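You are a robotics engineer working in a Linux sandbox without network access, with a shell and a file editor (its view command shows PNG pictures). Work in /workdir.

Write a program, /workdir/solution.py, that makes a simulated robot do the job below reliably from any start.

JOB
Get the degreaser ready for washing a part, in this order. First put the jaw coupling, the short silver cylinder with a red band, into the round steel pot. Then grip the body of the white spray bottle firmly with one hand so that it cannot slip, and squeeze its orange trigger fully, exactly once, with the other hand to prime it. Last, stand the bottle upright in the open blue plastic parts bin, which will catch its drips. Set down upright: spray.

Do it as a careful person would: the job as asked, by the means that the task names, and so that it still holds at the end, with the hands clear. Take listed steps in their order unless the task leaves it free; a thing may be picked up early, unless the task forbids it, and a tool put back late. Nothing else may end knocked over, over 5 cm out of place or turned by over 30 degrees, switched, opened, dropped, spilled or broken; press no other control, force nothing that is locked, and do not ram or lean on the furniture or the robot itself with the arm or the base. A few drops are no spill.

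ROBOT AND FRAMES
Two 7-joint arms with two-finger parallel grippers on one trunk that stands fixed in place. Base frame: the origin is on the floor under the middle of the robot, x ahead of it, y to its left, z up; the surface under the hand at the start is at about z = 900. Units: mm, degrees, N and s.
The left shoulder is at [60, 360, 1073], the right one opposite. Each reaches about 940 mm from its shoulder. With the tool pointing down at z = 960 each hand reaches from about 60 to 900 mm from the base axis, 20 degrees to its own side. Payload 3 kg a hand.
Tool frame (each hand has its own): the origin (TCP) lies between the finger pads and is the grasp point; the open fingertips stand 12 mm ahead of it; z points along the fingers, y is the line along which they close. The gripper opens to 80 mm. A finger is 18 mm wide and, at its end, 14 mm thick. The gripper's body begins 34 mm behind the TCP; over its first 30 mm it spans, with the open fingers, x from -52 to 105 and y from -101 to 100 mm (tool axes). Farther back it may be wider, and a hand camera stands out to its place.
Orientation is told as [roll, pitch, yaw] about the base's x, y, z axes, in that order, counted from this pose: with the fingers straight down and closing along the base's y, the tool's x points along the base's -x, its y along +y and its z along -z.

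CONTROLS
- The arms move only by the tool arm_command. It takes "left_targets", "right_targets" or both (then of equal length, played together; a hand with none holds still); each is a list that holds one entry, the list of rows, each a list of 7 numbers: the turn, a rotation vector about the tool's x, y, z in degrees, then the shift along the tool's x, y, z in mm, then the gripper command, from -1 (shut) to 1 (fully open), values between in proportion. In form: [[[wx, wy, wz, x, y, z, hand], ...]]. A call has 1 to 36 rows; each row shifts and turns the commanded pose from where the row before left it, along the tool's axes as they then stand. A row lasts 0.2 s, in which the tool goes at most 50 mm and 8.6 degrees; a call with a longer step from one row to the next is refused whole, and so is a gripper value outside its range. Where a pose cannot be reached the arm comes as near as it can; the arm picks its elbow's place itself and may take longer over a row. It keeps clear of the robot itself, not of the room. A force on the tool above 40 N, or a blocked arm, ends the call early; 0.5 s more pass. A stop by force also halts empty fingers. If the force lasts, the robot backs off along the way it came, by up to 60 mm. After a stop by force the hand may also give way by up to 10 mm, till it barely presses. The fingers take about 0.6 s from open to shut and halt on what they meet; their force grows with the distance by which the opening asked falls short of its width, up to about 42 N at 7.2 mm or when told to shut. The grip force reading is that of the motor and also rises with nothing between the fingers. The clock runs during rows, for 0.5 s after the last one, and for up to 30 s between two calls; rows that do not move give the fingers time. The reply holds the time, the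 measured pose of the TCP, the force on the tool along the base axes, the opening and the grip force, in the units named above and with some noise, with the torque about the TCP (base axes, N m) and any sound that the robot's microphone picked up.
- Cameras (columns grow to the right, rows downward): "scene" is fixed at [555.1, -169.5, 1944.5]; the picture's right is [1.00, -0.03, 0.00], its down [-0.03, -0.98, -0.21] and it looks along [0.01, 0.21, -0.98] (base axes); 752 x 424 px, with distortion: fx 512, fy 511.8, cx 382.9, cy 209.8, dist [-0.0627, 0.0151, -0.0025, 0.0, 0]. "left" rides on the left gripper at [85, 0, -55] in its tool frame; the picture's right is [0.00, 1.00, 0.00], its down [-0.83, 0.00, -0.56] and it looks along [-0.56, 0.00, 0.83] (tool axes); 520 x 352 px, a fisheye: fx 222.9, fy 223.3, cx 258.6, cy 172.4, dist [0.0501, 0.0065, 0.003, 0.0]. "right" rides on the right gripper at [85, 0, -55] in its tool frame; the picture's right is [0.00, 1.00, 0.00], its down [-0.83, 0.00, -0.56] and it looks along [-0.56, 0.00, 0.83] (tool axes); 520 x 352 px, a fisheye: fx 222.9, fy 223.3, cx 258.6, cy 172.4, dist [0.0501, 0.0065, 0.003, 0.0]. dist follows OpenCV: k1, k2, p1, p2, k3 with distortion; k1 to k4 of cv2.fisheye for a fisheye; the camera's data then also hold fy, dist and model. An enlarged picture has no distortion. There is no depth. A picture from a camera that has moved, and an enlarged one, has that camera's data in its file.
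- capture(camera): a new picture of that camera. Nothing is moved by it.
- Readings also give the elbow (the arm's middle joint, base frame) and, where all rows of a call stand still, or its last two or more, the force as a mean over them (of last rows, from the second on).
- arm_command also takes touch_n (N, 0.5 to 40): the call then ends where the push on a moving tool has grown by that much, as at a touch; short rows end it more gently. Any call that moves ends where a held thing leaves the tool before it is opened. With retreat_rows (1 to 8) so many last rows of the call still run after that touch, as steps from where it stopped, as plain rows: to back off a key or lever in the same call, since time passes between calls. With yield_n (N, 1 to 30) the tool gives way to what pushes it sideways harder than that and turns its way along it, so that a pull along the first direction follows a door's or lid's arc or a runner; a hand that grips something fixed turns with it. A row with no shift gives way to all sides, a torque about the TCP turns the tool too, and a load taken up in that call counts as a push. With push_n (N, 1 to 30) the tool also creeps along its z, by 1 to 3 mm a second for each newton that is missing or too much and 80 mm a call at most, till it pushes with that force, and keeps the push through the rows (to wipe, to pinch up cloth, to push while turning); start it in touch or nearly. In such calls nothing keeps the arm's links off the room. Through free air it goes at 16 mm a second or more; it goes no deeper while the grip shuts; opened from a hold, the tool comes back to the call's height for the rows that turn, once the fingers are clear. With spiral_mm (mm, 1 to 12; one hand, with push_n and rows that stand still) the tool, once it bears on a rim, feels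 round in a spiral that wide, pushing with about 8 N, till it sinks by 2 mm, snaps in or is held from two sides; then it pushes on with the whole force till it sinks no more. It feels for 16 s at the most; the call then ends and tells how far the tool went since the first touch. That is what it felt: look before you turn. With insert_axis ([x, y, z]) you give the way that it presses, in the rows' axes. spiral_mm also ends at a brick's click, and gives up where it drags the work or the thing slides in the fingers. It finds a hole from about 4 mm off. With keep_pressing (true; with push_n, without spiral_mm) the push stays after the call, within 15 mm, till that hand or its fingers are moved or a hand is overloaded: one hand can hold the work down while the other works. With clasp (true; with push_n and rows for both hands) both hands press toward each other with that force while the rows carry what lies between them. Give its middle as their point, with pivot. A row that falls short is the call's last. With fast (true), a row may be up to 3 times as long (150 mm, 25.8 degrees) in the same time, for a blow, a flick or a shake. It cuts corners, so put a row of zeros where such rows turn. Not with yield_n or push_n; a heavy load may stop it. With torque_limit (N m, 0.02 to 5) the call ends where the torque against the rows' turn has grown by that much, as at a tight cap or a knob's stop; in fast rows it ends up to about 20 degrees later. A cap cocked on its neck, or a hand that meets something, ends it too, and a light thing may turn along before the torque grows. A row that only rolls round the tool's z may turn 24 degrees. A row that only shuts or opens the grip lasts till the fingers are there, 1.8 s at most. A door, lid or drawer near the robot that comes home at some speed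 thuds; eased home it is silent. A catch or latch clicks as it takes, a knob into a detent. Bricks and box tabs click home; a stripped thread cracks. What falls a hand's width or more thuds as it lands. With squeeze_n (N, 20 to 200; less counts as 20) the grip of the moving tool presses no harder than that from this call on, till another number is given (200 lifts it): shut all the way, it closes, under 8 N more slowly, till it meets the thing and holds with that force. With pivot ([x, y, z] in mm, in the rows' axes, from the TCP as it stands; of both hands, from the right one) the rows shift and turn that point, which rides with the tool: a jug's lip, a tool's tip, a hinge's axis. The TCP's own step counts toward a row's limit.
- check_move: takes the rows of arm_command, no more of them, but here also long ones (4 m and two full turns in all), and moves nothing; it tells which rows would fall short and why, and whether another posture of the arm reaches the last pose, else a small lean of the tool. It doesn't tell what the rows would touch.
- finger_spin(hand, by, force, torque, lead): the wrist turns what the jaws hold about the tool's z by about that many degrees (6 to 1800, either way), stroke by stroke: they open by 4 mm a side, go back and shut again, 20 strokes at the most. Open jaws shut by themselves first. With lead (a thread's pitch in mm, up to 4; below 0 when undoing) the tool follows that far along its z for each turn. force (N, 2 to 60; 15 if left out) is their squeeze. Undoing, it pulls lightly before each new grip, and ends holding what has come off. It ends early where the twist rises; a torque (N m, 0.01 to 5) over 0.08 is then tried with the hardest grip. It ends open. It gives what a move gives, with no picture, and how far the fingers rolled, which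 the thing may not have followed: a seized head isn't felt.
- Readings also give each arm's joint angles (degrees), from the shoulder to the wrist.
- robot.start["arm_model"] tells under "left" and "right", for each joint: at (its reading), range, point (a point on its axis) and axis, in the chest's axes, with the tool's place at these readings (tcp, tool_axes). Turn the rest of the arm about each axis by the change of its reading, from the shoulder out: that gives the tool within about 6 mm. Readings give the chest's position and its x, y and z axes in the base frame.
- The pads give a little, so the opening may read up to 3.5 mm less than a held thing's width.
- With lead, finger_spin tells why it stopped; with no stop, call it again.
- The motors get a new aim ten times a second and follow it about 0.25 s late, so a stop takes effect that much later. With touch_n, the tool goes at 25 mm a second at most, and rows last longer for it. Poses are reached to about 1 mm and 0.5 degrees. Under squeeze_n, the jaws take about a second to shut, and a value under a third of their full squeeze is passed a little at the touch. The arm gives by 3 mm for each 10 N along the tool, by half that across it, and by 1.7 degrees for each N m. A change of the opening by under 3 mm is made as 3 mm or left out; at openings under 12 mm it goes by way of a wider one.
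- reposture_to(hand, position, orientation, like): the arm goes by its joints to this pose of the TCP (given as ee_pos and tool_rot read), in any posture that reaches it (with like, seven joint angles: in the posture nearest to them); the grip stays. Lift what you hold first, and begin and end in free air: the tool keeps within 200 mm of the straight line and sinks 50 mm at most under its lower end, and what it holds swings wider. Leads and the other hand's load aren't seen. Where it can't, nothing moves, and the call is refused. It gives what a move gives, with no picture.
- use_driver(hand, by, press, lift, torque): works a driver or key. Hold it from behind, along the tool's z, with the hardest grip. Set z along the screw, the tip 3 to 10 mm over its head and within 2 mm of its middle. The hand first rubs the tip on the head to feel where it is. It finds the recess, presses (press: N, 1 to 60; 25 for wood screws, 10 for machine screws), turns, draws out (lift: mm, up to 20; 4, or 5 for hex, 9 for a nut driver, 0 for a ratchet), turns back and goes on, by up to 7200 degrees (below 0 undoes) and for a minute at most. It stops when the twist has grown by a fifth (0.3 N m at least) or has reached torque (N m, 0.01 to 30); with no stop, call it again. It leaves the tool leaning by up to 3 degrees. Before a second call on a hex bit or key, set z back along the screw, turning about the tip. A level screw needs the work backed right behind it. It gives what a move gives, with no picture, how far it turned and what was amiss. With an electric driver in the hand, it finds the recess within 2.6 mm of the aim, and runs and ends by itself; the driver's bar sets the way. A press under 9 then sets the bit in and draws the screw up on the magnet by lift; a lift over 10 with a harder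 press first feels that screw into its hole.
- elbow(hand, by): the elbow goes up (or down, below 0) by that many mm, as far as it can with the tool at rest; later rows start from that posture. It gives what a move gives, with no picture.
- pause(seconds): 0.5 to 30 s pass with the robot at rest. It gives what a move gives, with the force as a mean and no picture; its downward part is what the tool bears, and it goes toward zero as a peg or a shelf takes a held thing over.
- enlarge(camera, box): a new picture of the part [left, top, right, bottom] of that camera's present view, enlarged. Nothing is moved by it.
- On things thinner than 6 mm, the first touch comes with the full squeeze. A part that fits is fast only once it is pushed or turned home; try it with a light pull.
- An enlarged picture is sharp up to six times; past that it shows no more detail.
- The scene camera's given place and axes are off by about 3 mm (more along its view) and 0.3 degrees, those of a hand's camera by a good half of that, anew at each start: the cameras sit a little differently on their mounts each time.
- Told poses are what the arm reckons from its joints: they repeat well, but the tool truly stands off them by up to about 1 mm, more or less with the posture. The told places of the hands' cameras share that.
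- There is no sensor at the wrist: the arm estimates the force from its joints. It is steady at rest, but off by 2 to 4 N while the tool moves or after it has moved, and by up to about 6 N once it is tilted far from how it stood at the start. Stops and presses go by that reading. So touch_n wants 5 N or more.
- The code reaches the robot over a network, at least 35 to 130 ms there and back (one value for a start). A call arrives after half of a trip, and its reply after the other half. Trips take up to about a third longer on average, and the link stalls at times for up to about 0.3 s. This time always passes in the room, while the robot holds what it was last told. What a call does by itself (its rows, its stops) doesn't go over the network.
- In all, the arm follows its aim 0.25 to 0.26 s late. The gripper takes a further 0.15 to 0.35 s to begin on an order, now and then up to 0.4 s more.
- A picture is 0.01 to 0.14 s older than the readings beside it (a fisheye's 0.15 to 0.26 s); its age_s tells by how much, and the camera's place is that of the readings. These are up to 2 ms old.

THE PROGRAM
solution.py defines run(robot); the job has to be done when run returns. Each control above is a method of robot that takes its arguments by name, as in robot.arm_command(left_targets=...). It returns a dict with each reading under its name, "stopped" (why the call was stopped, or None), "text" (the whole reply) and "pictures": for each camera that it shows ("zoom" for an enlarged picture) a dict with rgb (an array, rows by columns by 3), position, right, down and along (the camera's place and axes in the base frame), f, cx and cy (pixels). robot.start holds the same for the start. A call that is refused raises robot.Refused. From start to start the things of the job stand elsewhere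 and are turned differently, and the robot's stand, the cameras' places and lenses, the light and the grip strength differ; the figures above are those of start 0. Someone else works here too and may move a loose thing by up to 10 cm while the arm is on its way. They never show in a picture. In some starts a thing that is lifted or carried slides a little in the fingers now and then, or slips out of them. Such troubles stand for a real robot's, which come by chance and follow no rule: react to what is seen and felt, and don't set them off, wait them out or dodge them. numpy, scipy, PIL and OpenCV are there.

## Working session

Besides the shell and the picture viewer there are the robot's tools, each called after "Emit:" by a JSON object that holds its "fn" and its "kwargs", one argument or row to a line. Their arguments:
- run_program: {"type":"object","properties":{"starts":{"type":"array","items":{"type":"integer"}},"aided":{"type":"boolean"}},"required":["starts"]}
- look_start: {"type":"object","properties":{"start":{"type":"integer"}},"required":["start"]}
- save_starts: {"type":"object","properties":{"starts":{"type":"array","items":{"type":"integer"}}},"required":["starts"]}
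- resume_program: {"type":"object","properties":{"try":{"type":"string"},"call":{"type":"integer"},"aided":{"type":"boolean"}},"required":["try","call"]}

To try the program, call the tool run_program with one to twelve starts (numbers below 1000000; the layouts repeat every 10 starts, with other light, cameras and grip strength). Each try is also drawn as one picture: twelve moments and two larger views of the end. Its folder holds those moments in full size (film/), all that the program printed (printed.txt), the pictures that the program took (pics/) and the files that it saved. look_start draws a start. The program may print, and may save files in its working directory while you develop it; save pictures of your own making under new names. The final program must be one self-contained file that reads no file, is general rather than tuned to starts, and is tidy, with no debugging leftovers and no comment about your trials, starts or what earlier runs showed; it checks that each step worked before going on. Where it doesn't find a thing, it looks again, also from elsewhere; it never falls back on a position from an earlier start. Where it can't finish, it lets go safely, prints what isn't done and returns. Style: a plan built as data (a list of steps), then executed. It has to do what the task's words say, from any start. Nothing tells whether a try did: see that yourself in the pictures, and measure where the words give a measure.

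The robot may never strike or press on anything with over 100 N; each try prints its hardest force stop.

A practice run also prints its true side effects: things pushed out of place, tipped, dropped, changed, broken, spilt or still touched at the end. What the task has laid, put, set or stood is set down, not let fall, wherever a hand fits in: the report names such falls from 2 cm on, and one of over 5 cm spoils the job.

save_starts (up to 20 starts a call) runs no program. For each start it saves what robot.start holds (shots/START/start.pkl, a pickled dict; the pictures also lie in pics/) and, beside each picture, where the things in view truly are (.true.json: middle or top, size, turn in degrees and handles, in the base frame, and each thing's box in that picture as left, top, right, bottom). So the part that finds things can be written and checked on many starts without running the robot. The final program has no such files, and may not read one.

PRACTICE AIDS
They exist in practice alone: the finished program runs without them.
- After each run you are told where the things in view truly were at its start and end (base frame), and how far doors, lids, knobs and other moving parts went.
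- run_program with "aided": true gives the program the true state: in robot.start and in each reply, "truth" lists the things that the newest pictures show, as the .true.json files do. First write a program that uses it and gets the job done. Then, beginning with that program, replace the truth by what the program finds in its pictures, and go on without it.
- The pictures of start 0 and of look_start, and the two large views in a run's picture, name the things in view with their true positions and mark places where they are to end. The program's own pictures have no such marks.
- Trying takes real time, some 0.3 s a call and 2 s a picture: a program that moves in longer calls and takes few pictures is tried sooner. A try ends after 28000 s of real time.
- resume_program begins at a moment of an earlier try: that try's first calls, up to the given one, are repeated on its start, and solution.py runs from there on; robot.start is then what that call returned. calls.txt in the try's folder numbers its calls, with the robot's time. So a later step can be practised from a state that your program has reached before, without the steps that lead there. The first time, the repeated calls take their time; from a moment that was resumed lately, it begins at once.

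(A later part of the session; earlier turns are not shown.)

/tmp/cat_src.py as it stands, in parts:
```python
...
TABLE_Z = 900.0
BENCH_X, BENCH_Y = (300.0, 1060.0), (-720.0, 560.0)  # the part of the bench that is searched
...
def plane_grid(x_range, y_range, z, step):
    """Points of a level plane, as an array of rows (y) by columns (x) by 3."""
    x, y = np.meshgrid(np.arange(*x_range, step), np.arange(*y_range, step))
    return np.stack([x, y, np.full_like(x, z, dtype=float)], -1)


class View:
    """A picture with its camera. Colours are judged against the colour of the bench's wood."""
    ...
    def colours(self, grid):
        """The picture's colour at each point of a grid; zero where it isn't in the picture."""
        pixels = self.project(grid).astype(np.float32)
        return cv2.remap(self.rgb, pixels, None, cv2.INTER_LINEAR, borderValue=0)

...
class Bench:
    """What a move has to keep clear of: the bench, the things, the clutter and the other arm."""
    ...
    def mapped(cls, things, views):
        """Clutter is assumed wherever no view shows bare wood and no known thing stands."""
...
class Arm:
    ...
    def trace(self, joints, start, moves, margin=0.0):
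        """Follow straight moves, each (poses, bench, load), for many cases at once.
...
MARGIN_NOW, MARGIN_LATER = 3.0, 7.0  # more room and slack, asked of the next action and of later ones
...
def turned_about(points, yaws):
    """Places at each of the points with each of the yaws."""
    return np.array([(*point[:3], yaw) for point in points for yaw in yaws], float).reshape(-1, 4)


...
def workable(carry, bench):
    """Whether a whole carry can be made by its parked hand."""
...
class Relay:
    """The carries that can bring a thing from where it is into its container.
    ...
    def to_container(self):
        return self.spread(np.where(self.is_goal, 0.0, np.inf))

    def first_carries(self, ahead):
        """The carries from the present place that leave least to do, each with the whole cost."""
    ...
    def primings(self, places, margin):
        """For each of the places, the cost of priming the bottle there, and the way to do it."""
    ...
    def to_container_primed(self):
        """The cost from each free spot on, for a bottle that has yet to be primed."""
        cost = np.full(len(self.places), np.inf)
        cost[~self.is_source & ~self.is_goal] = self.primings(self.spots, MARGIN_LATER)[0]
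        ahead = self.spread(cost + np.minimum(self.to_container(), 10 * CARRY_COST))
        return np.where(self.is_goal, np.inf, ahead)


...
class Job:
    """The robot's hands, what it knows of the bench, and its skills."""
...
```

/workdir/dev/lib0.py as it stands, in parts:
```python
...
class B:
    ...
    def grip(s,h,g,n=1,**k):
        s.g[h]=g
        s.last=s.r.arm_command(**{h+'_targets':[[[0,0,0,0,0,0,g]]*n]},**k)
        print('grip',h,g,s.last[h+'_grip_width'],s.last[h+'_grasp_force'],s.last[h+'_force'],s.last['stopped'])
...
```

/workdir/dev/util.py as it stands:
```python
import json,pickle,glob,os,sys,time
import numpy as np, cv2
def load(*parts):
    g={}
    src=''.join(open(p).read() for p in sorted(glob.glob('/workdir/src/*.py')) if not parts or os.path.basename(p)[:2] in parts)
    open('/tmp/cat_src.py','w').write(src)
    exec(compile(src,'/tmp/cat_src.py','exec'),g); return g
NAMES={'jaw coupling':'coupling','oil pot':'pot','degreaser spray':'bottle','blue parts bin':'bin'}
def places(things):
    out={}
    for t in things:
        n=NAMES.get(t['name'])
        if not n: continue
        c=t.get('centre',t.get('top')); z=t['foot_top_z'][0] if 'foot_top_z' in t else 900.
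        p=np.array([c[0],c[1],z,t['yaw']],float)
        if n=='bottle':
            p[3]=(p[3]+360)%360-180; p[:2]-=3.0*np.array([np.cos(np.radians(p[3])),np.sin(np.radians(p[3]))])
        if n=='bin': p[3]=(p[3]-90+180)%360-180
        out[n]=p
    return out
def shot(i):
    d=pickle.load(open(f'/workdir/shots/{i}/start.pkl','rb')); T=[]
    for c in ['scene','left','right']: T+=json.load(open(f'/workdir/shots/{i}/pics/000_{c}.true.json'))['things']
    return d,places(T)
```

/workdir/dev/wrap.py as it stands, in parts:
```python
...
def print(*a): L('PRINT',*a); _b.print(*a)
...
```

```bash
cd /workdir && for s in 4 13 5 0; do echo "=== $s"; grep -E "CARRY|PRIME|STOP|heard|shut|PRINT|survey" runs/011_start$s/log.txt | cut -c1-220; done
```

```text
=== 4
[ 10     8] survey coupling [714.0, -268.0, 900.0, 0.0] err [0.8, 0.4, 0.0, 0.0] tilt 0
[ 10     8] survey pot [632.0, -41.0, 900.0, 0.0] err [0.9, -1.8, 0.0, 0.0] tilt 0
[ 10     8] survey bottle [796.0, -148.0, 900.0, 105.0] err [3.7, -3.0, 0.0, 0.4] tilt 0
[ 10     8] survey bin [850.0, 166.0, 900.0, -16.0] err [0.9, -1.0, 0.0, -2.8] tilt 0
[ 10     8] CARRY coupling right coupling turn 0 tilt 90 over 150 [714.0, -268.0, 900.0, 15.0] -> [632.0, -41.0, 906.0, 30.0] pot
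[ 21    34] shut right 53.3 42.8
[ 24    42] shut right 37.9 42.2
[ 49    75] survey pot [633.0, -41.0, 900.0, 0.0] err [1.5, -2.0, 0.0, 0.0] tilt 0
[ 49    75] survey bottle [799.0, -149.0, 900.0, 105.0] err [6.6, -4.4, 0.0, -0.3] tilt 0
[ 49    75] survey bin [850.0, 166.0, 900.0, -15.0] err [1.3, -0.5, 0.0, -2.2] tilt 0
[ 49    75] PRINT Done: put the jaw coupling into the pot
[ 49    75] CARRY bottle right neck turn -48 tilt 9 over 150 [799.0, -149.0, 900.0, 105.0] -> [570.0, -195.0, 900.0, 120.0] None
[ 69   122] shut right 30.1 42.7
[ 87   146] survey pot [632.0, -41.0, 900.0, 0.0] err [1.5, -2.1, 0.0, 0.0] tilt 0
[ 87   146] survey bottle [572.0, -195.0, 900.0, 119.0] err [0.8, -0.3, 0.0, 0.3] tilt 0
[ 87   146] survey bin [850.0, 167.0, 900.0, -16.0] err [1.5, -0.1, 0.0, -2.6] tilt 0
[ 87   146] CARRY bottle right neck turn -48 tilt 9 over 150 [572.0, -195.0, 900.0, 119.0] -> [480.0, -60.0, 900.0, 140.0] None
[107   197] shut right 30.1 42.9
[124   219] survey pot [632.0, -41.0, 900.0, 0.0] err [1.5, -1.9, 0.0, 0.0] tilt 0
[124   219] survey bottle [482.0, -63.0, 900.0, 140.0] err [0.6, -1.6, 0.0, -0.0] tilt 0
[124   219] survey bin [849.0, 166.0, 900.0, -15.0] err [0.0, -0.8, 0.0, -2.4] tilt 0
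[124   219] CARRY bottle right neck turn -48 tilt 9 over 150 [482.0, -63.0, 900.0, 140.0] -> [525.0, -150.0, 900.0, 120.0] None
[144   270] shut right 30.1 42.7
[163   292] survey pot [633.0, -41.0, 900.0, 0.0] err [1.9, -2.3, -0.0, 0.0] tilt 0
[163   292] survey bottle [527.0, -151.0, 900.0, 121.0] err [1.4, -0.5, -0.0, -0.5] tilt 0
[163   292] survey bin [854.0, 166.0, 900.0, -15.0] err [5.0, -0.9, 0.0, -1.5] tilt 0
[163   292] CARRY bottle right neck turn -48 tilt 9 over 150 [527.0, -151.0, 900.0, 121.0] -> [480.0, -60.0, 900.0, 140.0] None
[183   343] shut right 30.0 43.1
[202   365] survey pot [633.0, -41.0, 900.0, 0.0] err [1.6, -1.9, 0.0, 0.0] tilt 0
[202   365] survey bottle [482.0, -64.0, 900.0, 139.0] err [1.2, -1.0, 0.0, -0.6] tilt 0
[202   365] survey bin [852.0, 166.0, 900.0, -16.0] err [2.7, -0.6, -0.0, -2.7] tilt 0
[202   365] PRIME right body turn 0 tilt 30 over 0 | left trigger turn 90 tilt 15 over 0
[220   397] shut right 54.7 42.9
[239   423] heard: click
[239   423] shut left 50.7 42.5
[257   452] survey pot [632.0, -41.0, 900.0, 0.0] err [0.6, -2.1, 0.0, 0.0] tilt 0
[257   452] survey bottle [478.0, -64.0, 900.0, 139.0] err [1.2, -1.4, 0.0, 0.8] tilt 0
[257   452] survey bin [850.0, 166.0, 900.0, -15.0] err [0.8, -1.0, 0.0, -2.0] tilt 0
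[257   452] PRINT Done: hold the bottle and squeeze its trigger once
[257   452] CARRY bottle left head turn 180 tilt 54 over 150 [478.0, -64.0, 900.0, 139.0] -> [850.0, 166.0, 904.0, 165.0] bin
[275   482] shut left 23.9 43.1
[294   516] survey pot [632.0, -41.0, 900.0, 0.0] err [0.7, -1.7, 0.0, 0.0] tilt 0
[294   516] survey bottle [854.0, 173.0, 900.0, 165.0] err [5.0, 7.3, -4.0, -0.4] tilt 0
[294   516] survey bin [848.0, 166.0, 900.0, -17.0] err [-0.9, -0.8, 0.0, -3.8] tilt 0
[294   516] PRINT Done: stand the bottle in the bin
=== 13
[ 10     8] survey coupling [756.0, -223.0, 900.0, 0.0] err [0.3, 1.7, 0.0, 0.0] tilt 0
[ 10     8] survey pot [570.0, 132.0, 900.0, 0.0] err [1.1, -0.2, 0.0, 0.0] tilt 0
[ 10     8] survey bottle [805.0, 100.0, 900.0, 172.0] err [3.3, 4.1, 0.0, -0.3] tilt 0
[ 10     8] survey bin [913.0, 295.0, 900.0, -88.0] err [5.5, -1.0, 0.0, 0.0] tilt 0
[ 10     8] CARRY coupling right coupling turn 0 tilt 90 over 150 [756.0, -223.0, 900.0, 15.0] -> [570.0, 132.0, 906.0, 60.0] pot
[ 21    33] shut right 37.8 21.1
[ 46    69] survey pot [570.0, 132.0, 900.0, 0.0] err [0.4, 0.3, -0.0, 0.0] tilt 0
[ 46    69] survey bottle [805.0, 100.0, 900.0, 172.0] err [3.2, 4.3, 0.0, 0.1] tilt 0
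[ 46    69] survey bin [913.0, 296.0, 900.0, -89.0] err [5.2, 0.3, 0.0, -1.2] tilt 0
[ 46    69] PRINT Done: put the jaw coupling into the pot
[ 46    69] CARRY bottle left head turn 180 tilt 54 over 150 [805.0, 100.0, 900.0, 172.0] -> [525.0, -15.0, 900.0, 100.0] None
[ 64   111] shut left 24.1 21.5
[ 83   136] survey pot [570.0, 132.0, 900.0, 0.0] err [0.2, 0.3, 0.0, 0.0] tilt 0
[ 83   136] survey bottle [528.0, -13.0, 900.0, 100.0] err [2.3, 0.6, -0.0, 0.1] tilt 0
[ 83   136] survey bin [916.0, 296.0, 900.0, -97.0] err [8.2, 0.2, 0.0, -8.8] tilt 0
[ 83   136] CARRY bottle right head turn 0 tilt 42 over 150 [528.0, -13.0, 900.0, 100.0] -> [570.0, -105.0, 900.0, 80.0] None
[101   183] shut right 24.1 21.6
[103   186] STOP stopped in row 7 (right hand): the held thing left the tool; the commanded pose is now the measured one
[103   186] PRINT Setback: the right hand was stopped in row 7 (right hand): the held thing left the tool; the commanded pose is now the measured one
[119   203] survey pot [571.0, 132.0, 900.0, 0.0] err [1.2, 0.3, -0.0, 0.0] tilt 0
[119   203] survey bottle [567.0, -97.0, 900.0, 82.0] err [3.2, 1.3, 0.0, 0.1] tilt 0
[119   203] survey bin [914.0, 298.0, 900.0, -88.0] err [5.6, 2.4, -0.0, -0.0] tilt 0
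[119   203] PRIME right body turn 0 tilt 30 over 150 | left trigger turn -90 tilt 15 over 150
[137   233] shut right 54.9 21.1
[137   233] PRINT Setback: the bottle's body isn't held firmly
[153   250] survey pot [571.0, 132.0, 900.0, 0.0] err [1.5, 0.3, 0.0, 0.0] tilt 0
[153   250] survey bottle [567.0, -97.0, 900.0, 81.0] err [3.0, 1.2, 0.0, 0.2] tilt 0
[153   250] survey bin [913.0, 298.0, 900.0, -90.0] err [4.5, 1.7, 0.0, -1.5] tilt 0
[153   250] PRIME right body turn 0 tilt 30 over 150 | left trigger turn -90 tilt 15 over 150
[170   279] shut right 54.6 21.4
[170   279] PRINT Setback: the bottle's body isn't held firmly
[186   296] survey pot [571.0, 132.0, 900.0, 0.0] err [1.2, 0.3, 0.0, 0.0] tilt 0
[186   296] survey bottle [567.0, -97.0, 900.0, 81.0] err [3.0, 1.3, 0.0, 0.0] tilt 0
[186   296] survey bin [913.0, 298.0, 900.0, -88.0] err [5.5, 2.2, 0.0, -0.1] tilt 0
[186   296] PRIME right body turn 0 tilt 30 over 150 | left trigger turn -90 tilt 15 over 150
[203   324] shut right 54.3 21.1
[203   324] PRINT Setback: the bottle's body isn't held firmly
[219   341] survey pot [570.0, 132.0, 900.0, 0.0] err [0.4, 0.3, 0.0, 0.0] tilt 0
[219   341] survey bottle [567.0, -97.0, 900.0, 81.0] err [2.3, 1.4, 0.0, -0.8] tilt 0
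[219   341] survey bin [913.0, 298.0, 900.0, -89.0] err [4.5, 1.9, 0.0, -1.2] tilt 0
[219   341] PRIME right body turn 0 tilt 30 over 150 | left trigger turn -90 tilt 15 over 150
[236   370] shut right 55.4 20.7
[236   370] PRINT Setback: the bottle's body isn't held firmly
[252   387] survey pot [571.0, 133.0, 900.0, 0.0] err [1.5, 0.6, 0.0, 0.0] tilt 0
[252   387] survey bottle [567.0, -96.0, 900.0, 81.0] err [3.7, 0.8, -0.0, -0.1] tilt 0
[252   387] survey bin [913.0, 298.0, 900.0, -89.0] err [4.7, 1.9, -0.0, -1.2] tilt 0
[252   387] PRIME right body turn 0 tilt 30 over 150 | left trigger turn -90 tilt 15 over 150
[269   416] shut right 54.6 21.0
[269   416] PRINT Setback: the bottle's body isn't held firmly
[275   422] PRINT Not done: hold the bottle and squeeze its trigger once
[275   422] PRINT Not done: stand the bottle in the bin
=== 5
[ 10     8] survey coupling [631.0, -123.0, 900.0, 0.0] err [-1.9, -0.1, -0.0, 0.0] tilt 0
[ 10     8] survey pot [639.0, 32.0, 900.0, 0.0] err [-2.7, 0.9, 0.0, 0.0] tilt 0
[ 10     8] survey bottle [751.0, -114.0, 900.0, 1.0] err [-4.2, 5.2, -0.0, -0.5] tilt 0
[ 10     8] survey bin [813.0, 242.0, 900.0, 113.0] err [1.3, 1.7, 0.0, 2.6] tilt 0
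[ 10     8] CARRY coupling right coupling turn 0 tilt 90 over 150 [631.0, -123.0, 900.0, 45.0] -> [639.0, 32.0, 906.0, 60.0] pot
[ 20    32] PRINT Setback: the coupling has shifted
[ 34    46] survey coupling [631.0, -123.0, 900.0, 0.0] err [-1.9, -0.2, 0.0, 0.0] tilt 0
[ 34    46] survey pot [639.0, 32.0, 900.0, 0.0] err [-2.9, 0.9, 0.0, 0.0] tilt 0
[ 34    46] survey bottle [751.0, -114.0, 900.0, 2.0] err [-3.9, 5.1, -0.0, -0.5] tilt 0
[ 34    46] survey bin [813.0, 241.0, 900.0, 112.0] err [1.1, 1.2, 0.0, 2.3] tilt 0
[ 34    46] CARRY coupling right coupling turn 0 tilt 75 over 150 [631.0, -123.0, 900.0, 45.0] -> [639.0, 32.0, 906.0, 75.0] pot
[ 45    70] shut right 52.2 37.6
[ 48    78] shut right 37.8 36.9
[ 74   115] survey pot [640.0, 30.0, 900.0, 0.0] err [-2.4, 0.5, 0.0, 0.0] tilt 0
[ 74   115] survey bottle [751.0, -114.0, 900.0, 2.0] err [-3.7, 4.7, -0.0, -0.3] tilt 0
[ 74   115] survey bin [813.0, 241.0, 900.0, 112.0] err [0.8, 1.4, -0.0, 2.3] tilt 0
[ 74   115] PRINT Done: put the jaw coupling into the pot
[ 74   115] PRIME left body turn 0 tilt 30 over 0 | right trigger turn 90 tilt 15 over 150
[ 90   142] shut left 54.6 37.2
[110   169] heard: click
[110   169] shut right 51.0 36.4
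[127   196] survey pot [639.0, 31.0, 900.0, 0.0] err [-2.9, 1.0, 0.0, 0.0] tilt 0
[127   196] survey bottle [753.0, -113.0, 900.0, 1.0] err [-5.5, 6.4, 0.0, -0.9] tilt 0
[127   196] survey bin [813.0, 241.0, 900.0, 113.0] err [1.0, 1.5, 0.0, 2.8] tilt 0
[127   196] PRINT Done: hold the bottle and squeeze its trigger once
[127   196] CARRY bottle left head turn 0 tilt 42 over 150 [753.0, -113.0, 900.0, 1.0] -> [813.0, 241.0, 904.0, 329.0] bin
[145   227] shut left 24.0 37.2
[163   248] survey pot [640.0, 31.0, 900.0, 0.0] err [-2.2, 0.6, 0.0, 0.0] tilt 0
[163   248] survey bottle [754.0, -114.0, 900.0, 2.0] err [-5.1, 5.1, -0.0, -0.4] tilt 0
[163   248] survey bin [813.0, 243.0, 900.0, 113.0] err [1.5, 2.6, 0.0, 2.5] tilt 0
[163   248] CARRY bottle left head turn 0 tilt 42 over 150 [754.0, -114.0, 900.0, 2.0] -> [813.0, 243.0, 904.0, 329.0] bin
[181   280] shut left 24.0 37.3
[199   302] survey pot [639.0, 31.0, 900.0, 0.0] err [-2.9, 1.0, 0.0, 0.0] tilt 0
[199   302] survey bottle [756.0, -112.0, 900.0, 2.0] err [-5.4, 5.7, 0.0, -0.8] tilt 0
[199   302] survey bin [814.0, 243.0, 900.0, 113.0] err [1.6, 2.7, 0.0, 2.9] tilt 0
[199   302] CARRY bottle left head turn 0 tilt 42 over 150 [756.0, -112.0, 900.0, 2.0] -> [814.0, 243.0, 904.0, 329.0] bin
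[217   333] shut left 24.0 37.0
[235   357] survey pot [640.0, 31.0, 900.0, 0.0] err [-2.1, 0.6, 0.0, 0.0] tilt 0
[235   357] survey bottle [755.0, -112.0, 900.0, 3.0] err [-5.3, 6.0, 0.0, 0.1] tilt 0
[235   357] survey bin [814.0, 243.0, 900.0, 113.0] err [1.6, 2.6, 0.0, 2.9] tilt 0
[235   357] CARRY bottle left head turn 0 tilt 42 over 0 [755.0, -112.0, 900.0, 3.0] -> [814.0, 243.0, 904.0, 329.0] bin
[253   386] shut left 24.0 37.3
[269   406] survey pot [639.0, 31.0, 900.0, 0.0] err [-2.8, 0.9, 0.0, 0.0] tilt 0
[269   406] survey bottle [756.0, -109.0, 900.0, 2.0] err [-4.3, 5.0, 0.0, -1.3] tilt 0
[269   406] survey bin [813.0, 242.0, 900.0, 113.0] err [1.2, 2.4, 0.0, 2.8] tilt 0
[269   406] CARRY bottle right neck turn 58 tilt 13 over 150 [756.0, -109.0, 900.0, 2.0] -> [570.0, -150.0, 900.0, 60.0] None
[289   452] shut right 30.3 36.9
[308   478] survey pot [639.0, 31.0, 900.0, 0.0] err [-2.9, 1.0, 0.0, 0.0] tilt 0
[308   478] survey bottle [567.0, -146.0, 900.0, 61.0] err [-0.2, 3.0, 0.0, 0.6] tilt 0
[308   478] survey bin [813.0, 244.0, 900.0, 115.0] err [0.6, 3.9, -0.0, 4.5] tilt 0
[308   478] CARRY bottle left neck turn -70 tilt 18 over 150 [567.0, -146.0, 900.0, 61.0] -> [813.0, 244.0, 904.0, 91.0] bin
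[328   512] shut left 30.0 37.2
[351   548] survey pot [640.0, 31.0, 900.0, 0.0] err [-2.2, 1.1, -0.0, 0.0] tilt 0
[351   548] survey bottle [812.0, 249.0, 900.0, 93.0] err [2.1, 6.3, -4.0, 1.4] tilt 0
[351   548] survey bin [814.0, 243.0, 900.0, 114.0] err [1.8, 2.7, 0.0, 3.6] tilt 0
[351   548] PRINT Done: stand the bottle in the bin
=== 0
[ 10    10] survey coupling [772.0, -231.0, 900.0, 0.0] err [-2.5, -1.9, 0.0, 0.0] tilt 0
[ 10    10] survey pot [574.0, 47.0, 900.0, 0.0] err [0.1, -1.8, 0.0, 0.0] tilt 0
[ 10    10] survey bottle [755.0, 114.0, 900.0, -179.0] err [0.3, -2.5, 0.0, -0.4] tilt 0
[ 10    10] survey bin [638.0, 254.0, 900.0, 170.0] err [3.3, -2.4, 0.0, -1.7] tilt 0
[ 10    10] CARRY coupling right coupling turn 0 tilt 90 over 0 [772.0, -231.0, 900.0, 15.0] -> [574.0, 47.0, 906.0, 45.0] pot
[ 21    33] shut right 38.0 42.4
[ 46    68] survey pot [575.0, 47.0, 900.0, 0.0] err [-0.1, -1.4, 0.0, 0.0] tilt 0
[ 46    68] survey bottle [754.0, 113.0, 900.0, -210.0] err [-1.1, -3.5, 0.0, -30.9] tilt 0
[ 46    68] survey bin [638.0, 254.0, 900.0, 171.0] err [3.4, -2.0, -0.0, -1.5] tilt 0
[ 46    68] PRINT Done: put the jaw coupling into the pot
[ 46    68] CARRY bottle left head turn 180 tilt 54 over 150 [754.0, 113.0, 900.0, -210.0] -> [615.0, -105.0, 900.0, 100.0] None
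[ 51    92] PRINT Setback: the bottle is no longer where it was
[ 64   104] survey pot [575.0, 47.0, 900.0, 0.0] err [-0.1, -0.9, 0.0, 0.0] tilt 0
[ 64   104] survey bottle [754.0, 113.0, 900.0, -210.0] err [-1.0, -3.4, 0.0, -31.2] tilt 0
[ 64   104] survey bin [638.0, 255.0, 900.0, 171.0] err [3.0, -1.4, -0.0, -1.4] tilt 0
[ 64   104] CARRY bottle left head turn 180 tilt 54 over 150 [754.0, 113.0, 900.0, -210.0] -> [615.0, -105.0, 900.0, 100.0] None
[ 81   146] shut left 23.9 42.6
[100   173] survey pot [575.0, 46.0, 900.0, 0.0] err [-0.4, -1.7, 0.0, 0.0] tilt 0
[100   173] survey bottle [615.0, -111.0, 900.0, 100.0] err [-0.3, -1.9, 0.0, -0.3] tilt 0
[100   173] survey bin [643.0, 256.0, 900.0, -5.0] err [7.6, -0.4, 0.0, -176.9] tilt 0
[100   173] CARRY bottle right head turn 0 tilt 42 over 150 [615.0, -111.0, 900.0, 100.0] -> [795.0, -15.0, 900.0, 40.0] None
[118   214] shut right 23.9 42.1
[137   240] survey pot [574.0, 47.0, 900.0, 0.0] err [-1.0, -1.5, 0.0, 0.0] tilt 0
[137   240] survey bottle [796.0, -19.0, 900.0, 39.0] err [2.3, -2.5, 0.0, -0.7] tilt 0
[137   240] survey bin [642.0, 256.0, 900.0, -5.0] err [7.3, 0.2, 0.0, -177.5] tilt 0
[137   240] PRIME right body turn 0 tilt 30 over 150 | left trigger turn -90 tilt 15 over 150
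[155   270] shut right 54.3 41.8
[175   296] heard: click
[175   296] shut left 49.9 41.3
[191   321] survey pot [575.0, 46.0, 900.0, 0.0] err [-0.4, -2.0, 0.0, 0.0] tilt 0
[191   321] survey bottle [797.0, -17.0, 900.0, 40.0] err [1.3, -0.4, 0.0, -0.2] tilt 0
[191   321] survey bin [638.0, 255.0, 900.0, 171.0] err [3.2, -1.5, 0.0, -1.5] tilt 0
[191   321] PRINT Done: hold the bottle and squeeze its trigger once
[191   321] CARRY bottle left neck turn -81 tilt 20 over 0 [797.0, -17.0, 900.0, 40.0] -> [638.0, 255.0, 904.0, 363.0] bin
[211   351] shut left 30.4 42.2
[229   373] survey pot [575.0, 46.0, 900.0, 0.0] err [-0.3, -1.6, 0.0, 0.0] tilt 0
[229   373] survey bottle [800.0, -21.0, 900.0, 40.0] err [2.0, -3.1, -0.0, -0.5] tilt 0
[229   373] survey bin [642.0, 256.0, 900.0, -6.0] err [7.4, -0.2, -0.0, -177.7] tilt 0
[229   373] CARRY bottle right head turn 0 tilt 42 over 150 [800.0, -21.0, 900.0, 40.0] -> [642.0, 256.0, 904.0, 30.0] bin
[247   403] shut right 23.9 41.4
[270   442] survey pot [575.0, 47.0, 900.0, 0.0] err [0.1, -1.2, 0.0, 0.0] tilt 0
[270   442] survey bottle [647.0, 260.0, 900.0, 30.0] err [5.5, 4.6, -4.0, 0.4] tilt 0
[270   442] survey bin [643.0, 256.0, 900.0, -4.0] err [7.9, -0.3, 0.0, -175.5] tilt 0
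[270   442] PRINT Done: stand the bottle in the bin
```

```bash
cd /workdir && grep -E "cpu" runs/011_start4/log.txt | cut -c1-200; head -c 1500 runs/011_start4/calls.txt; ls runs/011_start4 runs/011_start4/pics | head -40; sed -n '/CARRY bottle left head/,/survey pot/p' runs/011_start5/log.txt | head -40 | cut -c1-200
```

```text
[ 10     8]   cpu 5.9 joints [[4.0, -53.0, -10.0, 129.0, -8.0, 103.0, -4.0], [-1.0, -52.0, -8.0, 129.0, -6.0, 103.0, -7.0]]
[ 49    75]   cpu 4.1 joints [[4.0, -53.0, -10.0, 129.0, -8.0, 103.0, -4.0], [2.0, -53.0, -9.0, 129.0, -7.0, 103.0, -5.0]]
[ 87   146]   cpu 5.6 joints [[4.0, -53.0, -10.0, 129.0, -8.0, 103.0, -4.0], [-5.0, -51.0, -6.0, 129.0, -4.0, 103.0, -9.0]]
[124   219]   cpu 5.7 joints [[4.0, -53.0, -10.0, 129.0, -8.0, 103.0, -4.0], [-0.0, -52.0, -8.0, 129.0, -6.0, 103.0, -7.0]]
[163   292]   cpu 5.2 joints [[4.0, -53.0, -10.0, 129.0, -8.0, 103.0, -4.0], [-5.0, -52.0, -6.0, 129.0, -5.0, 102.0, -10.0]]
[202   365]   cpu 5.3 joints [[4.0, -53.0, -10.0, 129.0, -8.0, 103.0, -4.0], [0.0, -53.0, -8.0, 129.0, -7.0, 103.0, -6.0]]
[257   452]   cpu 5.6 joints [[6.0, -53.0, -11.0, 129.0, -9.0, 104.0, -2.0], [3.0, -53.0, -10.0, 129.0, -8.0, 104.0, -5.0]]
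[294   516]   cpu 4.5 joints [[-4.0, -53.0, -6.0, 130.0, -5.0, 102.0, -9.0], [3.0, -53.0, -10.0, 129.0, -8.0, 104.0, -5.0]]
1 3.4 s arm_command
2 4.2 s arm_command
3 7.2 s arm_command
4 8.2 s pause
5 8.3 s capture
6 8.4 s capture
7 8.5 s capture
8 13.3 s enlarge
9 13.6 s enlarge
10 14.0 s enlarge
11 19.0 s arm_command
12 21.6 s arm_command
13 22.7 s pause
14 22.8 s capture
15 25.0 s arm_command
16 26.0 s pause
17 26.1 s capture
18 30.3 s arm_command
19 31.4 s pause
20 31.4 s capture
21 34.0 s arm_command
22 35.6 s arm_command
23 39.2 s arm_command
24 41.6 s arm_command
25 45.0 s arm_command
26 45.8 s arm_command
27 49.4 s arm_command
28 50.4 s pause
29 50.5 s capture
30 51.6 s arm_command
31 52.6 s pause
32 52.7 s capture
33 53.5 s arm_command
34 60.7 s arm_command
35 62.3 s arm_command
36 65.5 s arm_command
37 66.6 s pause
38 66.6 s capture
39 67.7 s pause
40 67.8 s capture
41 70.5 s arm_command
42 73.1 s arm_command
43 74.1 s arm_command
44 75.2 s pause
45 75.2 s capture
46 75.3 s capture
47 75.4 s capture
48 78.7 s enlarge
49 79.0 s enlarge
50 96.7 s arm_command
51 101.7 s arm_command
52 104.3 s arm_command
53 105.3 s pause
54 105.4 s capture
55 107.3 s arm_command
56 108.3 s pause
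57 108.4 s capture
58 110.1 s arm_command
59 111.2 s pause
60 111.3 s capture
61 112.6 s arm_command
62 113.8 s pause
63 113.9 s capture
64 116.3 s arm_command
65 117.3 s pause
66 117.4 s capture
67 119.1 s arm_command
68 120.3 s arm_command
69 122.5 s arm_command
70 124.0 s arm_command
71 127.4 s arm_command
72 128.2 s arm_command
73 131.5 s arm_command
74 133.1 s arm_command
75 136.3 s arm_command
76 137.4 s pause
runs/011_start4:
calls.txt
film
film.png
log.txt
pics
pics.pkl
printed.txt
solution.py

runs/011_start4/pics:
000_left.json
000_left.png
000_right.json
000_right.png
000_scene.json
000_scene.png
006_scene.json
006_scene.png
007_left.json
007_left.png
008_right.json
008_right.png
009_zoom.json
009_zoom.png
011_zoom.json
011_zoom.png
012_zoom.json
012_zoom.png
017_right.json
017_right.png
021_right.json
021_right.png
025_right.json
025_right.png
037_right.json
037_right.png
040_right.json
040_right.png
048_right.json
[127   196] CARRY bottle left head turn 0 tilt 42 over 150 [753.0, -113.0, 900.0, 1.0] -> [813.0, 241.0, 904.0, 329.0] bin
[129   209] move left [669.0, -114.0, 1381.0, 1.0, 42.0] off 2.9 dq 6.0 w 61.5
[130   211] move left [669.0, -114.0, 1231.0, 1.0, 42.0] off 0.5 dq 1.0 w 61.5
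[132   212] track left bottle True [761.0, -119.0, 900.0, 3.0] err [2.8, 0.1, 0.0, 0.6] tilt 0 tcp z 1230.9
[135   215] track left bottle True [762.0, -119.0, 900.0, 3.0] err [3.7, 0.1, 0.0, 0.6] tilt 0 tcp z 1207.3
[138   218] track left bottle True [761.0, -118.0, 900.0, 2.0] err [2.8, 0.7, 0.0, -0.2] tilt 0 tcp z 1186.6
[141   220] track left bottle True [761.0, -118.0, 900.0, 2.0] err [3.4, 0.7, 0.0, -0.0] tilt 0 tcp z 1170.5
[142   223] feel left left 0.9 z 1156.2 w 61.5 [-0.7, -0.5, -0.1]
[144   224] track left bottle True [763.0, -118.0, 900.0, 2.0] err [5.2, 0.7, 0.0, -0.3] tilt 0 tcp z 1156.7
[145   227]   inhand [2.0, -0.0, -122.0, 0.0] z 1156.6 w 24.0
[145   227] shut left 24.0 37.2
[150   234] feel left left 7.8 z 1156.8 w 24.0 [0.0, -0.5, -5.7]
[152   239] move left [678.0, -121.0, 1230.0, 2.0, 42.0] off 0.4 dq 1.0 w 45.9
[154   240] track left bottle True [763.0, -119.0, 900.0, 3.0] err [3.7, 0.2, 0.0, 1.4] tilt 0 tcp z 1230.5
[155   243] move left [528.0, 107.0, 1287.0, 4.0, 67.0] off 1.7 dq 1.0 w 45.9
[156   244] move left [479.0, 155.0, 1270.0, 4.0, 79.0] off 1.0 dq 0.0 w 45.9
[157   247] move left [300.0, 430.0, 1290.0, 0.0, 90.0] off 3.1 dq 1.0 w 45.9
[163   248] survey pot [640.0, 31.0, 900.0, 0.0] err [-2.2, 0.6, 0.0, 0.0] tilt 0
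[163   248] CARRY bottle left head turn 0 tilt 42 over 150 [754.0, -114.0, 900.0, 2.0] -> [813.0, 243.0, 904.0, 329.0] bin
[165   262] move left [670.0, -116.0, 1381.0, 2.0, 42.0] off 1.5 dq 5.0 w 62.1
[166   264] move left [670.0, -116.0, 1231.0, 2.0, 42.0] off 1.5 dq 0.0 w 62.1
[168   265] track left bottle True [761.0, -119.0, 900.0, 3.0] err [2.3, -0.1, -0.0, 1.1] tilt 0 tcp z 1230.3
[171   268] track left bottle True [761.0, -119.0, 900.0, 5.0] err [2.3, 0.5, -0.0, 2.7] tilt 0 tcp z 1207.2
[174   271] track left bottle True [763.0, -119.0, 900.0, 4.0] err [3.6, 0.5, -0.0, 1.8] tilt 0 tcp z 1187.1
[177   274] track left bottle True [763.0, -118.0, 900.0, 3.0] err [4.4, 0.8, -0.0, 0.8] tilt 0 tcp z 1170.8
[178   276] feel left left 0.3 z 1157.2 w 62.1 [-0.8, -0.7, 0.5]
[180   277] track left bottle True [764.0, -119.0, 900.0, 2.0] err [4.8, 0.3, -0.0, 0.3] tilt 0 tcp z 1157.1
[181   280] shut left 24.0 37.3
[186   288] feel left left 8.1 z 1157.1 w 24.0 [1.3, -0.7, -6.0]
[188   292] move left [679.0, -122.0, 1230.0, 3.0, 42.0] off 0.5 dq 1.0 w 45.9
[190   293] track left bottle True [764.0, -117.0, 900.0, 4.0] err [3.1, 0.9, -0.0, 1.0] tilt 0 tcp z 1230.4
[191   296] move left [530.0, 107.0, 1286.0, 4.0, 67.0] off 0.9 dq 1.0 w 45.9
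[192   298] move left [480.0, 154.0, 1270.0, 5.0, 79.0] off 0.7 dq 1.0 w 45.9
[193   300] move left [300.0, 430.0, 1290.0, 0.0, 90.0] off 1.7 dq 0.0 w 45.9
[199   302] survey pot [639.0, 31.0, 900.0, 0.0] err [-2.9, 1.0, 0.0, 0.0] tilt 0
[199   302] CARRY bottle left head turn 0 tilt 42 over 150 [756.0, -112.0, 900.0, 2.0] -> [814.0, 243.0, 904.0, 329.0] bin
[201   315] move left [672.0, -116.0, 1381.0, 2.0, 42.0] off 1.0 dq 5.0 w 62.1
[202   318] move left [672.0, -116.0, 1231.0, 2.0, 42.0] off 1.2 dq 0.0 w 62.1
[204   319] track left bottle True [763.0, -118.0, 900.0, 4.0] err [1.8, 0.4, 0.0, 0.7] tilt 0 tcp z 1230.8
[207   321] track left bottle True [765.0, -118.0, 900.0, 4.0] err [4.1, 0.4, 0.0, 0.7] tilt 0 tcp z 1207.4
```

```bash
cd /workdir && cat > dev/replay.py <<'EOF'
import sys,re,ast; sys.path.insert(0,'dev')
from util import *
g=load(); globals().update(g)
class R: pass
def surveys(folder):
    """[(call, things, joints)] from the log"""
    out=[]; things={}
    for l in open(folder+'/log.txt'):
        m=re.match(r'\[\s*(\d+)\s+\d+\] survey (\w+) (\[.*?\])',l)
        if m: things[m[2]]=np.array(ast.literal_eval(m[3]))
        m=re.match(r'\[\s*(\d+)\s+\d+\]\s+cpu \S+ joints (.*)',l)
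        if m: out.append((int(m[1]),things,np.radians(ast.literal_eval(m[2])))); things={}
    return out
def pics(folder):
    P=pickle.load(open(folder+'/pics.pkl','rb'))
    for p in P:
        for pic in p[3].values(): pic['rgb']=cv2.imdecode(pic['rgb'],1)
    return P
def survey_views(P,call):
    k=max(i for i,p in enumerate(P) if p[0]<=call and 'scene' in p[3])
    return {c:View(pic) for p in P[k:k+3] for c,pic in p[3].items()},P[k][4]
def state(folder,k,P=None):
    s=int(folder.split('start')[1]); d,_=shot(s if s<20 else s%10); r=R(); r.start=d; job=Job(r)
    call,things,joints=surveys(folder)[k]; P=P or pics(folder)
    views,T=survey_views(P,call)
    job.bench=Bench.mapped(things,list(views.values())); job.potted='coupling' not in things
    for h,j in zip(job.hands,joints):
        j,_=h.arm.trace(j,h.parking+[1,0,0,0,0],[(h.parking,Bench({},job.bench.room*0+999),None)])
        h.reading=dict(d); h.reading[h.name+'_joint angles']=np.degrees(j[0]); h.reading[h.name+'_ee_pos']=h.parking[:3]
    return job,views,T
def G(g): return f'{g.hand.name} {g.grip.part.name.split()[-1]} turn {g.grip.turn} tilt {g.grip.tilt} over {g.overhead:.0f}'
def say(a):
    if a is None: return 'None'
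    if type(a).__name__=='Carry': return f'carry {a.thing} {G(a.grasp)} {np.round(a.source)} -> {np.round(a.target)} {a.container}'
    return f'prime {G(a.hold)} | {G(a.squeeze)}'
EOF
cat > /tmp/a.py <<'EOF'
import sys; sys.path.insert(0,'dev')
from replay import *
for f,ks in (('runs/011_start4',(1,2,3,4,5)),('runs/011_start13',(1,2,3)),('runs/011_start0',(1,3,4))):
  P=pics(f)
  for k in ks:
    job,views,T=state(f,k,P)
    t=time.time()
    relay=Relay('bottle',job.hands,job.bench,True)
    print(f,k,np.round(relay.sources[0]),'now',relay.primings(relay.sources,MARGIN_NOW)[0],'later',relay.primings(relay.sources,MARGIN_LATER)[0])
    c=relay.primings(relay.spots,MARGIN_LATER)[0]; tc=relay.to_container()[~relay.is_source&~relay.is_goal]
    print('   spots',len(c),'primable',np.isfinite(c).sum(),[(relay.spots[i][[0,1,3]].tolist(),round(c[i],1),round(tc[i],1)) for i in np.argsort(c+tc)[:5]])
    o=sorted(relay.first_carries(relay.to_container_primed()),key=lambda o:o[0])[:4]
    for c,a in o: print('     ',round(c,1),say(a),workable(a,job.bench))
    print('   t',round(time.time()-t,1))
EOF
python /tmp/a.py
```

```text
runs/011_start4 1 [ 799. -149.  900.  105.] now [inf] later [inf]
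   spots 1026 primable 124 [([615.0, -240.0, -20.0], np.float64(16.2), np.float64(24.2)), ([615.0, -285.0, -20.0], np.float64(16.4), np.float64(24.1)), ([660.0, -240.0, 0.0], np.float64(16.4), np.float64(24.3)), ([615.0, -195.0, -20.0], np.float64(15.6), np.float64(25.3)), ([660.0, 210.0, 20.0], np.float64(15.8), np.float64(25.2))]
      66.5 carry bottle right neck turn -48 tilt 9 over 150 [ 799. -149.  900.  105.] -> [ 570. -195.  900.  120.] None True
      66.6 carry bottle right neck turn -48 tilt 9 over 150 [ 799. -149.  900.  105.] -> [ 525. -150.  900.  120.] None True
      66.6 carry bottle right neck turn -48 tilt 9 over 0 [ 799. -149.  900.  105.] -> [ 570. -195.  900.  120.] None True
      66.7 carry bottle right neck turn -48 tilt 9 over 0 [ 799. -149.  900.  105.] -> [ 525. -150.  900.  120.] None True
   t 18.4
runs/011_start4 2 [ 572. -195.  900.  119.] now [inf] later [inf]
   spots 1116 primable 109 [([615.0, -240.0, -20.0], np.float64(16.3), np.float64(24.2)), ([660.0, -240.0, 0.0], np.float64(16.6), np.float64(24.3)), ([615.0, -195.0, -20.0], np.float64(15.7), np.float64(25.3)), ([615.0, 120.0, 20.0], np.float64(15.6), np.float64(25.6)), ([525.0, -150.0, -20.0], np.float64(16.8), np.float64(24.5))]
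      65.9 carry bottle right neck turn -48 tilt 9 over 150 [ 572. -195.  900.  119.] -> [480. -60. 900. 140.] None True
      67.1 carry bottle right neck turn -48 tilt 9 over 0 [ 572. -195.  900.  119.] -> [480. -60. 900. 140.] None True
      67.2 carry bottle right neck turn -58 tilt 13 over 150 [ 572. -195.  900.  119.] -> [480. -60. 900. 140.] None True
      68.8 carry bottle right neck turn -58 tilt 13 over 0 [ 572. -195.  900.  119.] -> [480. -60. 900. 140.] None True
   t 19.4
runs/011_start4 3 [482. -63. 900. 140.] now [inf] later [inf]
   spots 1098 primable 111 [([615.0, -240.0, -20.0], np.float64(16.3), np.float64(24.2)), ([660.0, -240.0, 0.0], np.float64(16.5), np.float64(24.3)), ([615.0, -195.0, -20.0], np.float64(15.6), np.float64(25.3)), ([615.0, 120.0, 20.0], np.float64(15.7), np.float64(25.6)), ([525.0, -150.0, -20.0], np.float64(16.8), np.float64(24.5))]
      65.6 carry bottle right neck turn -48 tilt 9 over 150 [482. -63. 900. 140.] -> [ 525. -150.  900.  120.] None True
      66.5 carry bottle right neck turn -48 tilt 9 over 0 [482. -63. 900. 140.] -> [ 525. -150.  900.  120.] None True
      68.7 carry bottle left head turn 180 tilt 54 over 150 [482. -63. 900. 140.] -> [480. -60. 900. 100.] None True
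      68.9 carry bottle left head turn 180 tilt 54 over 150 [482. -63. 900. 140.] -> [ 480. -105.  900.  120.] None True
   t 18.9
runs/011_start4 4 [ 527. -151.  900.  121.] now [inf] later [inf]
   spots 1134 primable 112 [([615.0, -240.0, -20.0], np.float64(16.3), np.float64(24.1)), ([660.0, -240.0, 0.0], np.float64(16.6), np.float64(24.3)), ([615.0, -195.0, -20.0], np.float64(15.7), np.float64(25.3)), ([615.0, 120.0, 20.0], np.float64(15.6), np.float64(25.6)), ([525.0, -150.0, -20.0], np.float64(16.8), np.float64(24.6))]
      67.1 carry bottle right neck turn -48 tilt 9 over 150 [ 527. -151.  900.  121.] -> [480. -60. 900. 140.] None True
      69.0 carry bottle right neck turn -48 tilt 9 over 0 [ 527. -151.  900.  121.] -> [480. -60. 900. 140.] None True
      69.1 carry bottle left head turn 180 tilt 54 over 150 [ 527. -151.  900.  121.] -> [480. -60. 900. 100.] None True
      69.1 carry bottle left head turn 180 tilt 54 over 150 [ 527. -151.  900.  121.] -> [ 480. -105.  900.  100.] None True
   t 19.4
runs/011_start4 5 [482. -64. 900. 139.] now [21.2480939] later [inf]
   spots 1134 primable 115 [([615.0, -240.0, -20.0], np.float64(16.2), np.float64(24.2)), ([660.0, -240.0, 0.0], np.float64(16.4), np.float64(24.3)), ([615.0, -195.0, -20.0], np.float64(15.6), np.float64(25.3)), ([615.0, 120.0, 20.0], np.float64(15.7), np.float64(25.6)), ([525.0, -150.0, -20.0], np.float64(16.9), np.float64(24.5))]
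      65.7 carry bottle right neck turn -48 tilt 9 over 150 [482. -64. 900. 139.] -> [ 525. -150.  900.  120.] None True
      66.7 carry bottle right neck turn -48 tilt 9 over 0 [482. -64. 900. 139.] -> [ 525. -150.  900.  120.] None True
      67.4 carry bottle right neck turn -48 tilt 9 over 150 [482. -64. 900. 139.] -> [ 570. -195.  900.  120.] None True
      68.4 carry bottle right neck turn -48 tilt 9 over 0 [482. -64. 900. 139.] -> [ 570. -195.  900.  120.] None True
   t 18.2
runs/011_start13 1 [805. 100. 900. 172.] now [inf] later [inf]
   spots 1026 primable 72 [([615.0, -105.0, 0.0], np.float64(15.1), np.float64(23.6)), ([570.0, -105.0, 0.0], np.float64(14.8), np.float64(24.0)), ([660.0, -105.0, 0.0], np.float64(15.5), np.float64(23.4)), ([705.0, -105.0, 0.0], np.float64(16.0), np.float64(23.2)), ([525.0, -105.0, 0.0], np.float64(14.8), np.float64(24.6))]
      68.9 carry bottle left head turn 180 tilt 54 over 150 [805. 100. 900. 172.] -> [525. -15. 900. 100.] None True
      69.2 carry bottle left head turn 180 tilt 54 over 0 [805. 100. 900. 172.] -> [525. -15. 900. 100.] None True
      69.2 carry bottle left head turn 180 tilt 54 over 150 [805. 100. 900. 172.] -> [525. -60. 900. 100.] None True
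      69.5 carry bottle left head turn 180 tilt 54 over 0 [805. 100. 900. 172.] -> [525. -60. 900. 100.] None True
   t 15.3
runs/011_start13 2 [528. -13. 900. 100.] now [inf] later [inf]
   spots 1008 primable 76 [([615.0, -105.0, 0.0], np.float64(15.0), np.float64(23.0)), ([705.0, -105.0, 0.0], np.float64(15.7), np.float64(22.7)), ([570.0, -105.0, 0.0], np.float64(15.4), np.float64(23.1)), ([705.0, -15.0, 0.0], np.float64(16.1), np.float64(22.6)), ([660.0, -60.0, -20.0], np.float64(16.1), np.float64(22.7))]
      66.9 carry bottle right head turn 0 tilt 42 over 150 [528. -13. 900. 100.] -> [ 570. -105.  900.   80.] None True
      66.9 carry bottle right head turn 0 tilt 42 over 150 [528. -13. 900. 100.] -> [ 570. -150.  900.   80.] None True
      67.2 carry bottle right head turn 0 tilt 42 over 150 [528. -13. 900. 100.] -> [795.  30. 900.  40.] None True
      67.2 carry bottle right head turn 0 tilt 42 over 150 [528. -13. 900. 100.] -> [750.  75. 900.  40.] None True
   t 15.3
runs/011_start13 3 [567. -97. 900.  82.] now [16.38205279] later [15.3041228]
   spots 1008 primable 95 [([615.0, -105.0, 0.0], np.float64(15.2), np.float64(23.1)), ([705.0, -60.0, 0.0], np.float64(15.8), np.float64(22.9)), ([705.0, -15.0, 0.0], np.float64(15.8), np.float64(22.8)), ([750.0, -60.0, 0.0], np.float64(16.0), np.float64(22.7)), ([570.0, -105.0, 0.0], np.float64(15.5), np.float64(23.3))]
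      62.2 carry bottle left neck turn -81 tilt 20 over 150 [567. -97. 900.  82.] -> [705.  75. 900. 100.] None True
      62.4 carry bottle left neck turn -81 tilt 20 over 150 [567. -97. 900.  82.] -> [750.  75. 900. 100.] None True
      62.7 carry bottle right neck turn 48 tilt 9 over 150 [567. -97. 900.  82.] -> [ 570. -105.  900.   80.] None True
      62.8 carry bottle left neck turn -81 tilt 20 over 150 [567. -97. 900.  82.] -> [ 570. -105.  900.   80.] None True
   t 16.0
runs/011_start0 1 [ 754.  113.  900. -210.] now [inf] later [inf]
   spots 720 primable 71 [([525.0, -105.0, 0.0], np.float64(14.8), np.float64(23.2)), ([660.0, -105.0, 100.0], np.float64(16.0), np.float64(22.4)), ([570.0, -105.0, 0.0], np.float64(14.8), np.float64(24.1)), ([615.0, -105.0, 100.0], np.float64(17.0), np.float64(22.2)), ([615.0, -105.0, 0.0], np.float64(15.1), np.float64(24.4))]
      65.4 carry bottle left head turn 180 tilt 54 over 150 [ 754.  113.  900. -210.] -> [ 615. -105.  900.  100.] None True
      65.6 carry bottle left head turn 180 tilt 54 over 150 [ 754.  113.  900. -210.] -> [ 525. -105.  900.  100.] None True
      65.7 carry bottle left head turn 180 tilt 54 over 0 [ 754.  113.  900. -210.] -> [ 615. -105.  900.  100.] None True
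      65.9 carry bottle left head turn 180 tilt 54 over 0 [ 754.  113.  900. -210.] -> [ 525. -105.  900.  100.] None True
   t 11.9
runs/011_start0 3 [ 615. -111.  900.  100.] now [inf] later [inf]
   spots 738 primable 45 [([615.0, -150.0, -20.0], np.float64(15.5), np.float64(21.9)), ([705.0, -105.0, 0.0], np.float64(15.7), np.float64(22.1)), ([570.0, -150.0, -20.0], np.float64(16.1), np.float64(21.9)), ([705.0, -150.0, 0.0], np.float64(16.2), np.float64(22.4)), ([750.0, -105.0, 0.0], np.float64(16.6), np.float64(22.4))]
      68.3 carry bottle right head turn 0 tilt 42 over 150 [ 615. -111.  900.  100.] -> [795. -15. 900.  40.] None True
      68.6 carry bottle right head turn 0 tilt 42 over 150 [ 615. -111.  900.  100.] -> [795.  30. 900.  40.] None True
      69.1 carry bottle right head turn 0 tilt 42 over 150 [ 615. -111.  900.  100.] -> [ 705. -150.  900.   80.] None True
      69.4 carry bottle right head turn 0 tilt 42 over 150 [ 615. -111.  900.  100.] -> [ 705. -105.  900.   80.] None True
   t 10.6
runs/011_start0 4 [796. -19. 900.  39.] now [17.98131374] later [16.94399843]
   spots 828 primable 64 [([750.0, -60.0, 20.0], np.float64(16.1), np.float64(22.4)), ([750.0, -15.0, 20.0], np.float64(16.5), np.float64(22.0)), ([795.0, -15.0, 20.0], np.float64(16.2), np.float64(22.4)), ([705.0, -105.0, 20.0], np.float64(16.3), np.float64(22.7)), ([795.0, -60.0, 20.0], np.float64(16.4), np.float64(22.7))]
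      59.7 carry bottle left neck turn -81 tilt 20 over 150 [796. -19. 900.  39.] -> [750. -60. 900.  20.] None True
      59.8 carry bottle left neck turn -81 tilt 20 over 150 [796. -19. 900.  39.] -> [750. -15. 900.  20.] None True
      60.0 carry bottle left neck turn -81 tilt 20 over 150 [796. -19. 900.  39.] -> [795. -15. 900.  20.] None True
      60.2 carry bottle left neck turn -81 tilt 20 over 0 [796. -19. 900.  39.] -> [750. -60. 900.  20.] None True
   t 12.2
```

```bash
cd /workdir && cat > /tmp/a.py <<'EOF'
import sys; sys.path.insert(0,'dev')
from replay import *
f='runs/011_start4'; P=pics(f); rooms={}; ims=[]
for k in (1,2,3,4,5):
    job,views,T=state(f,k,P); rooms[k]=job.bench.room
    grid=plane_grid(BENCH_X,BENCH_Y,TABLE_Z,2.5)
    im=views['scene'].colours(grid).clip(0,255).astype(np.uint8)
    cl=cv2.resize((job.bench.room==0).astype(np.uint8),im.shape[1::-1],interpolation=0)>0
    im[cl]=im[cl]//2+np.array([120,0,120],np.uint8)
    ims.append(im[::-1])
    relay=Relay('bottle',job.hands,job.bench,False)
    print(k,'own map',relay.primings(relay.sources,MARGIN_NOW)[0],end=' ')
    relay.bench.room=rooms[1]
    print('first map',relay.primings(relay.sources,MARGIN_NOW)[0],relay.primings(relay.sources,MARGIN_LATER)[0],end=' ')
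    rs=np.vstack([relay.sources,turned_about([[570,-195,900],[480,-60,900],[525,-150,900],[850,300,900]],[120,140])])
    print(np.round(relay.primings(rs,MARGIN_LATER)[0],1))
cv2.imwrite('/tmp/m.png',np.hstack(ims)[...,::-1])
EOF
python /tmp/a.py
```

```text
1 own map [inf] first map [inf] [inf] [ inf 18.1  inf 17.3  inf 16.4  inf  inf  inf]
2 own map [inf] first map [inf] [inf] [ inf  inf  inf  inf 19.4  inf  inf  inf  inf]
3 own map [inf] first map [inf] [inf] [ inf  inf  inf 17.6  inf 16.8  inf  inf  inf]
4 own map [inf] first map [inf] [inf] [ inf  inf  inf  inf 19.4  inf  inf  inf  inf]
5 own map [21.2480939] first map [21.2480939] [inf] [ inf 18.6  inf 17.4  inf 16.7  inf  inf  inf]
```

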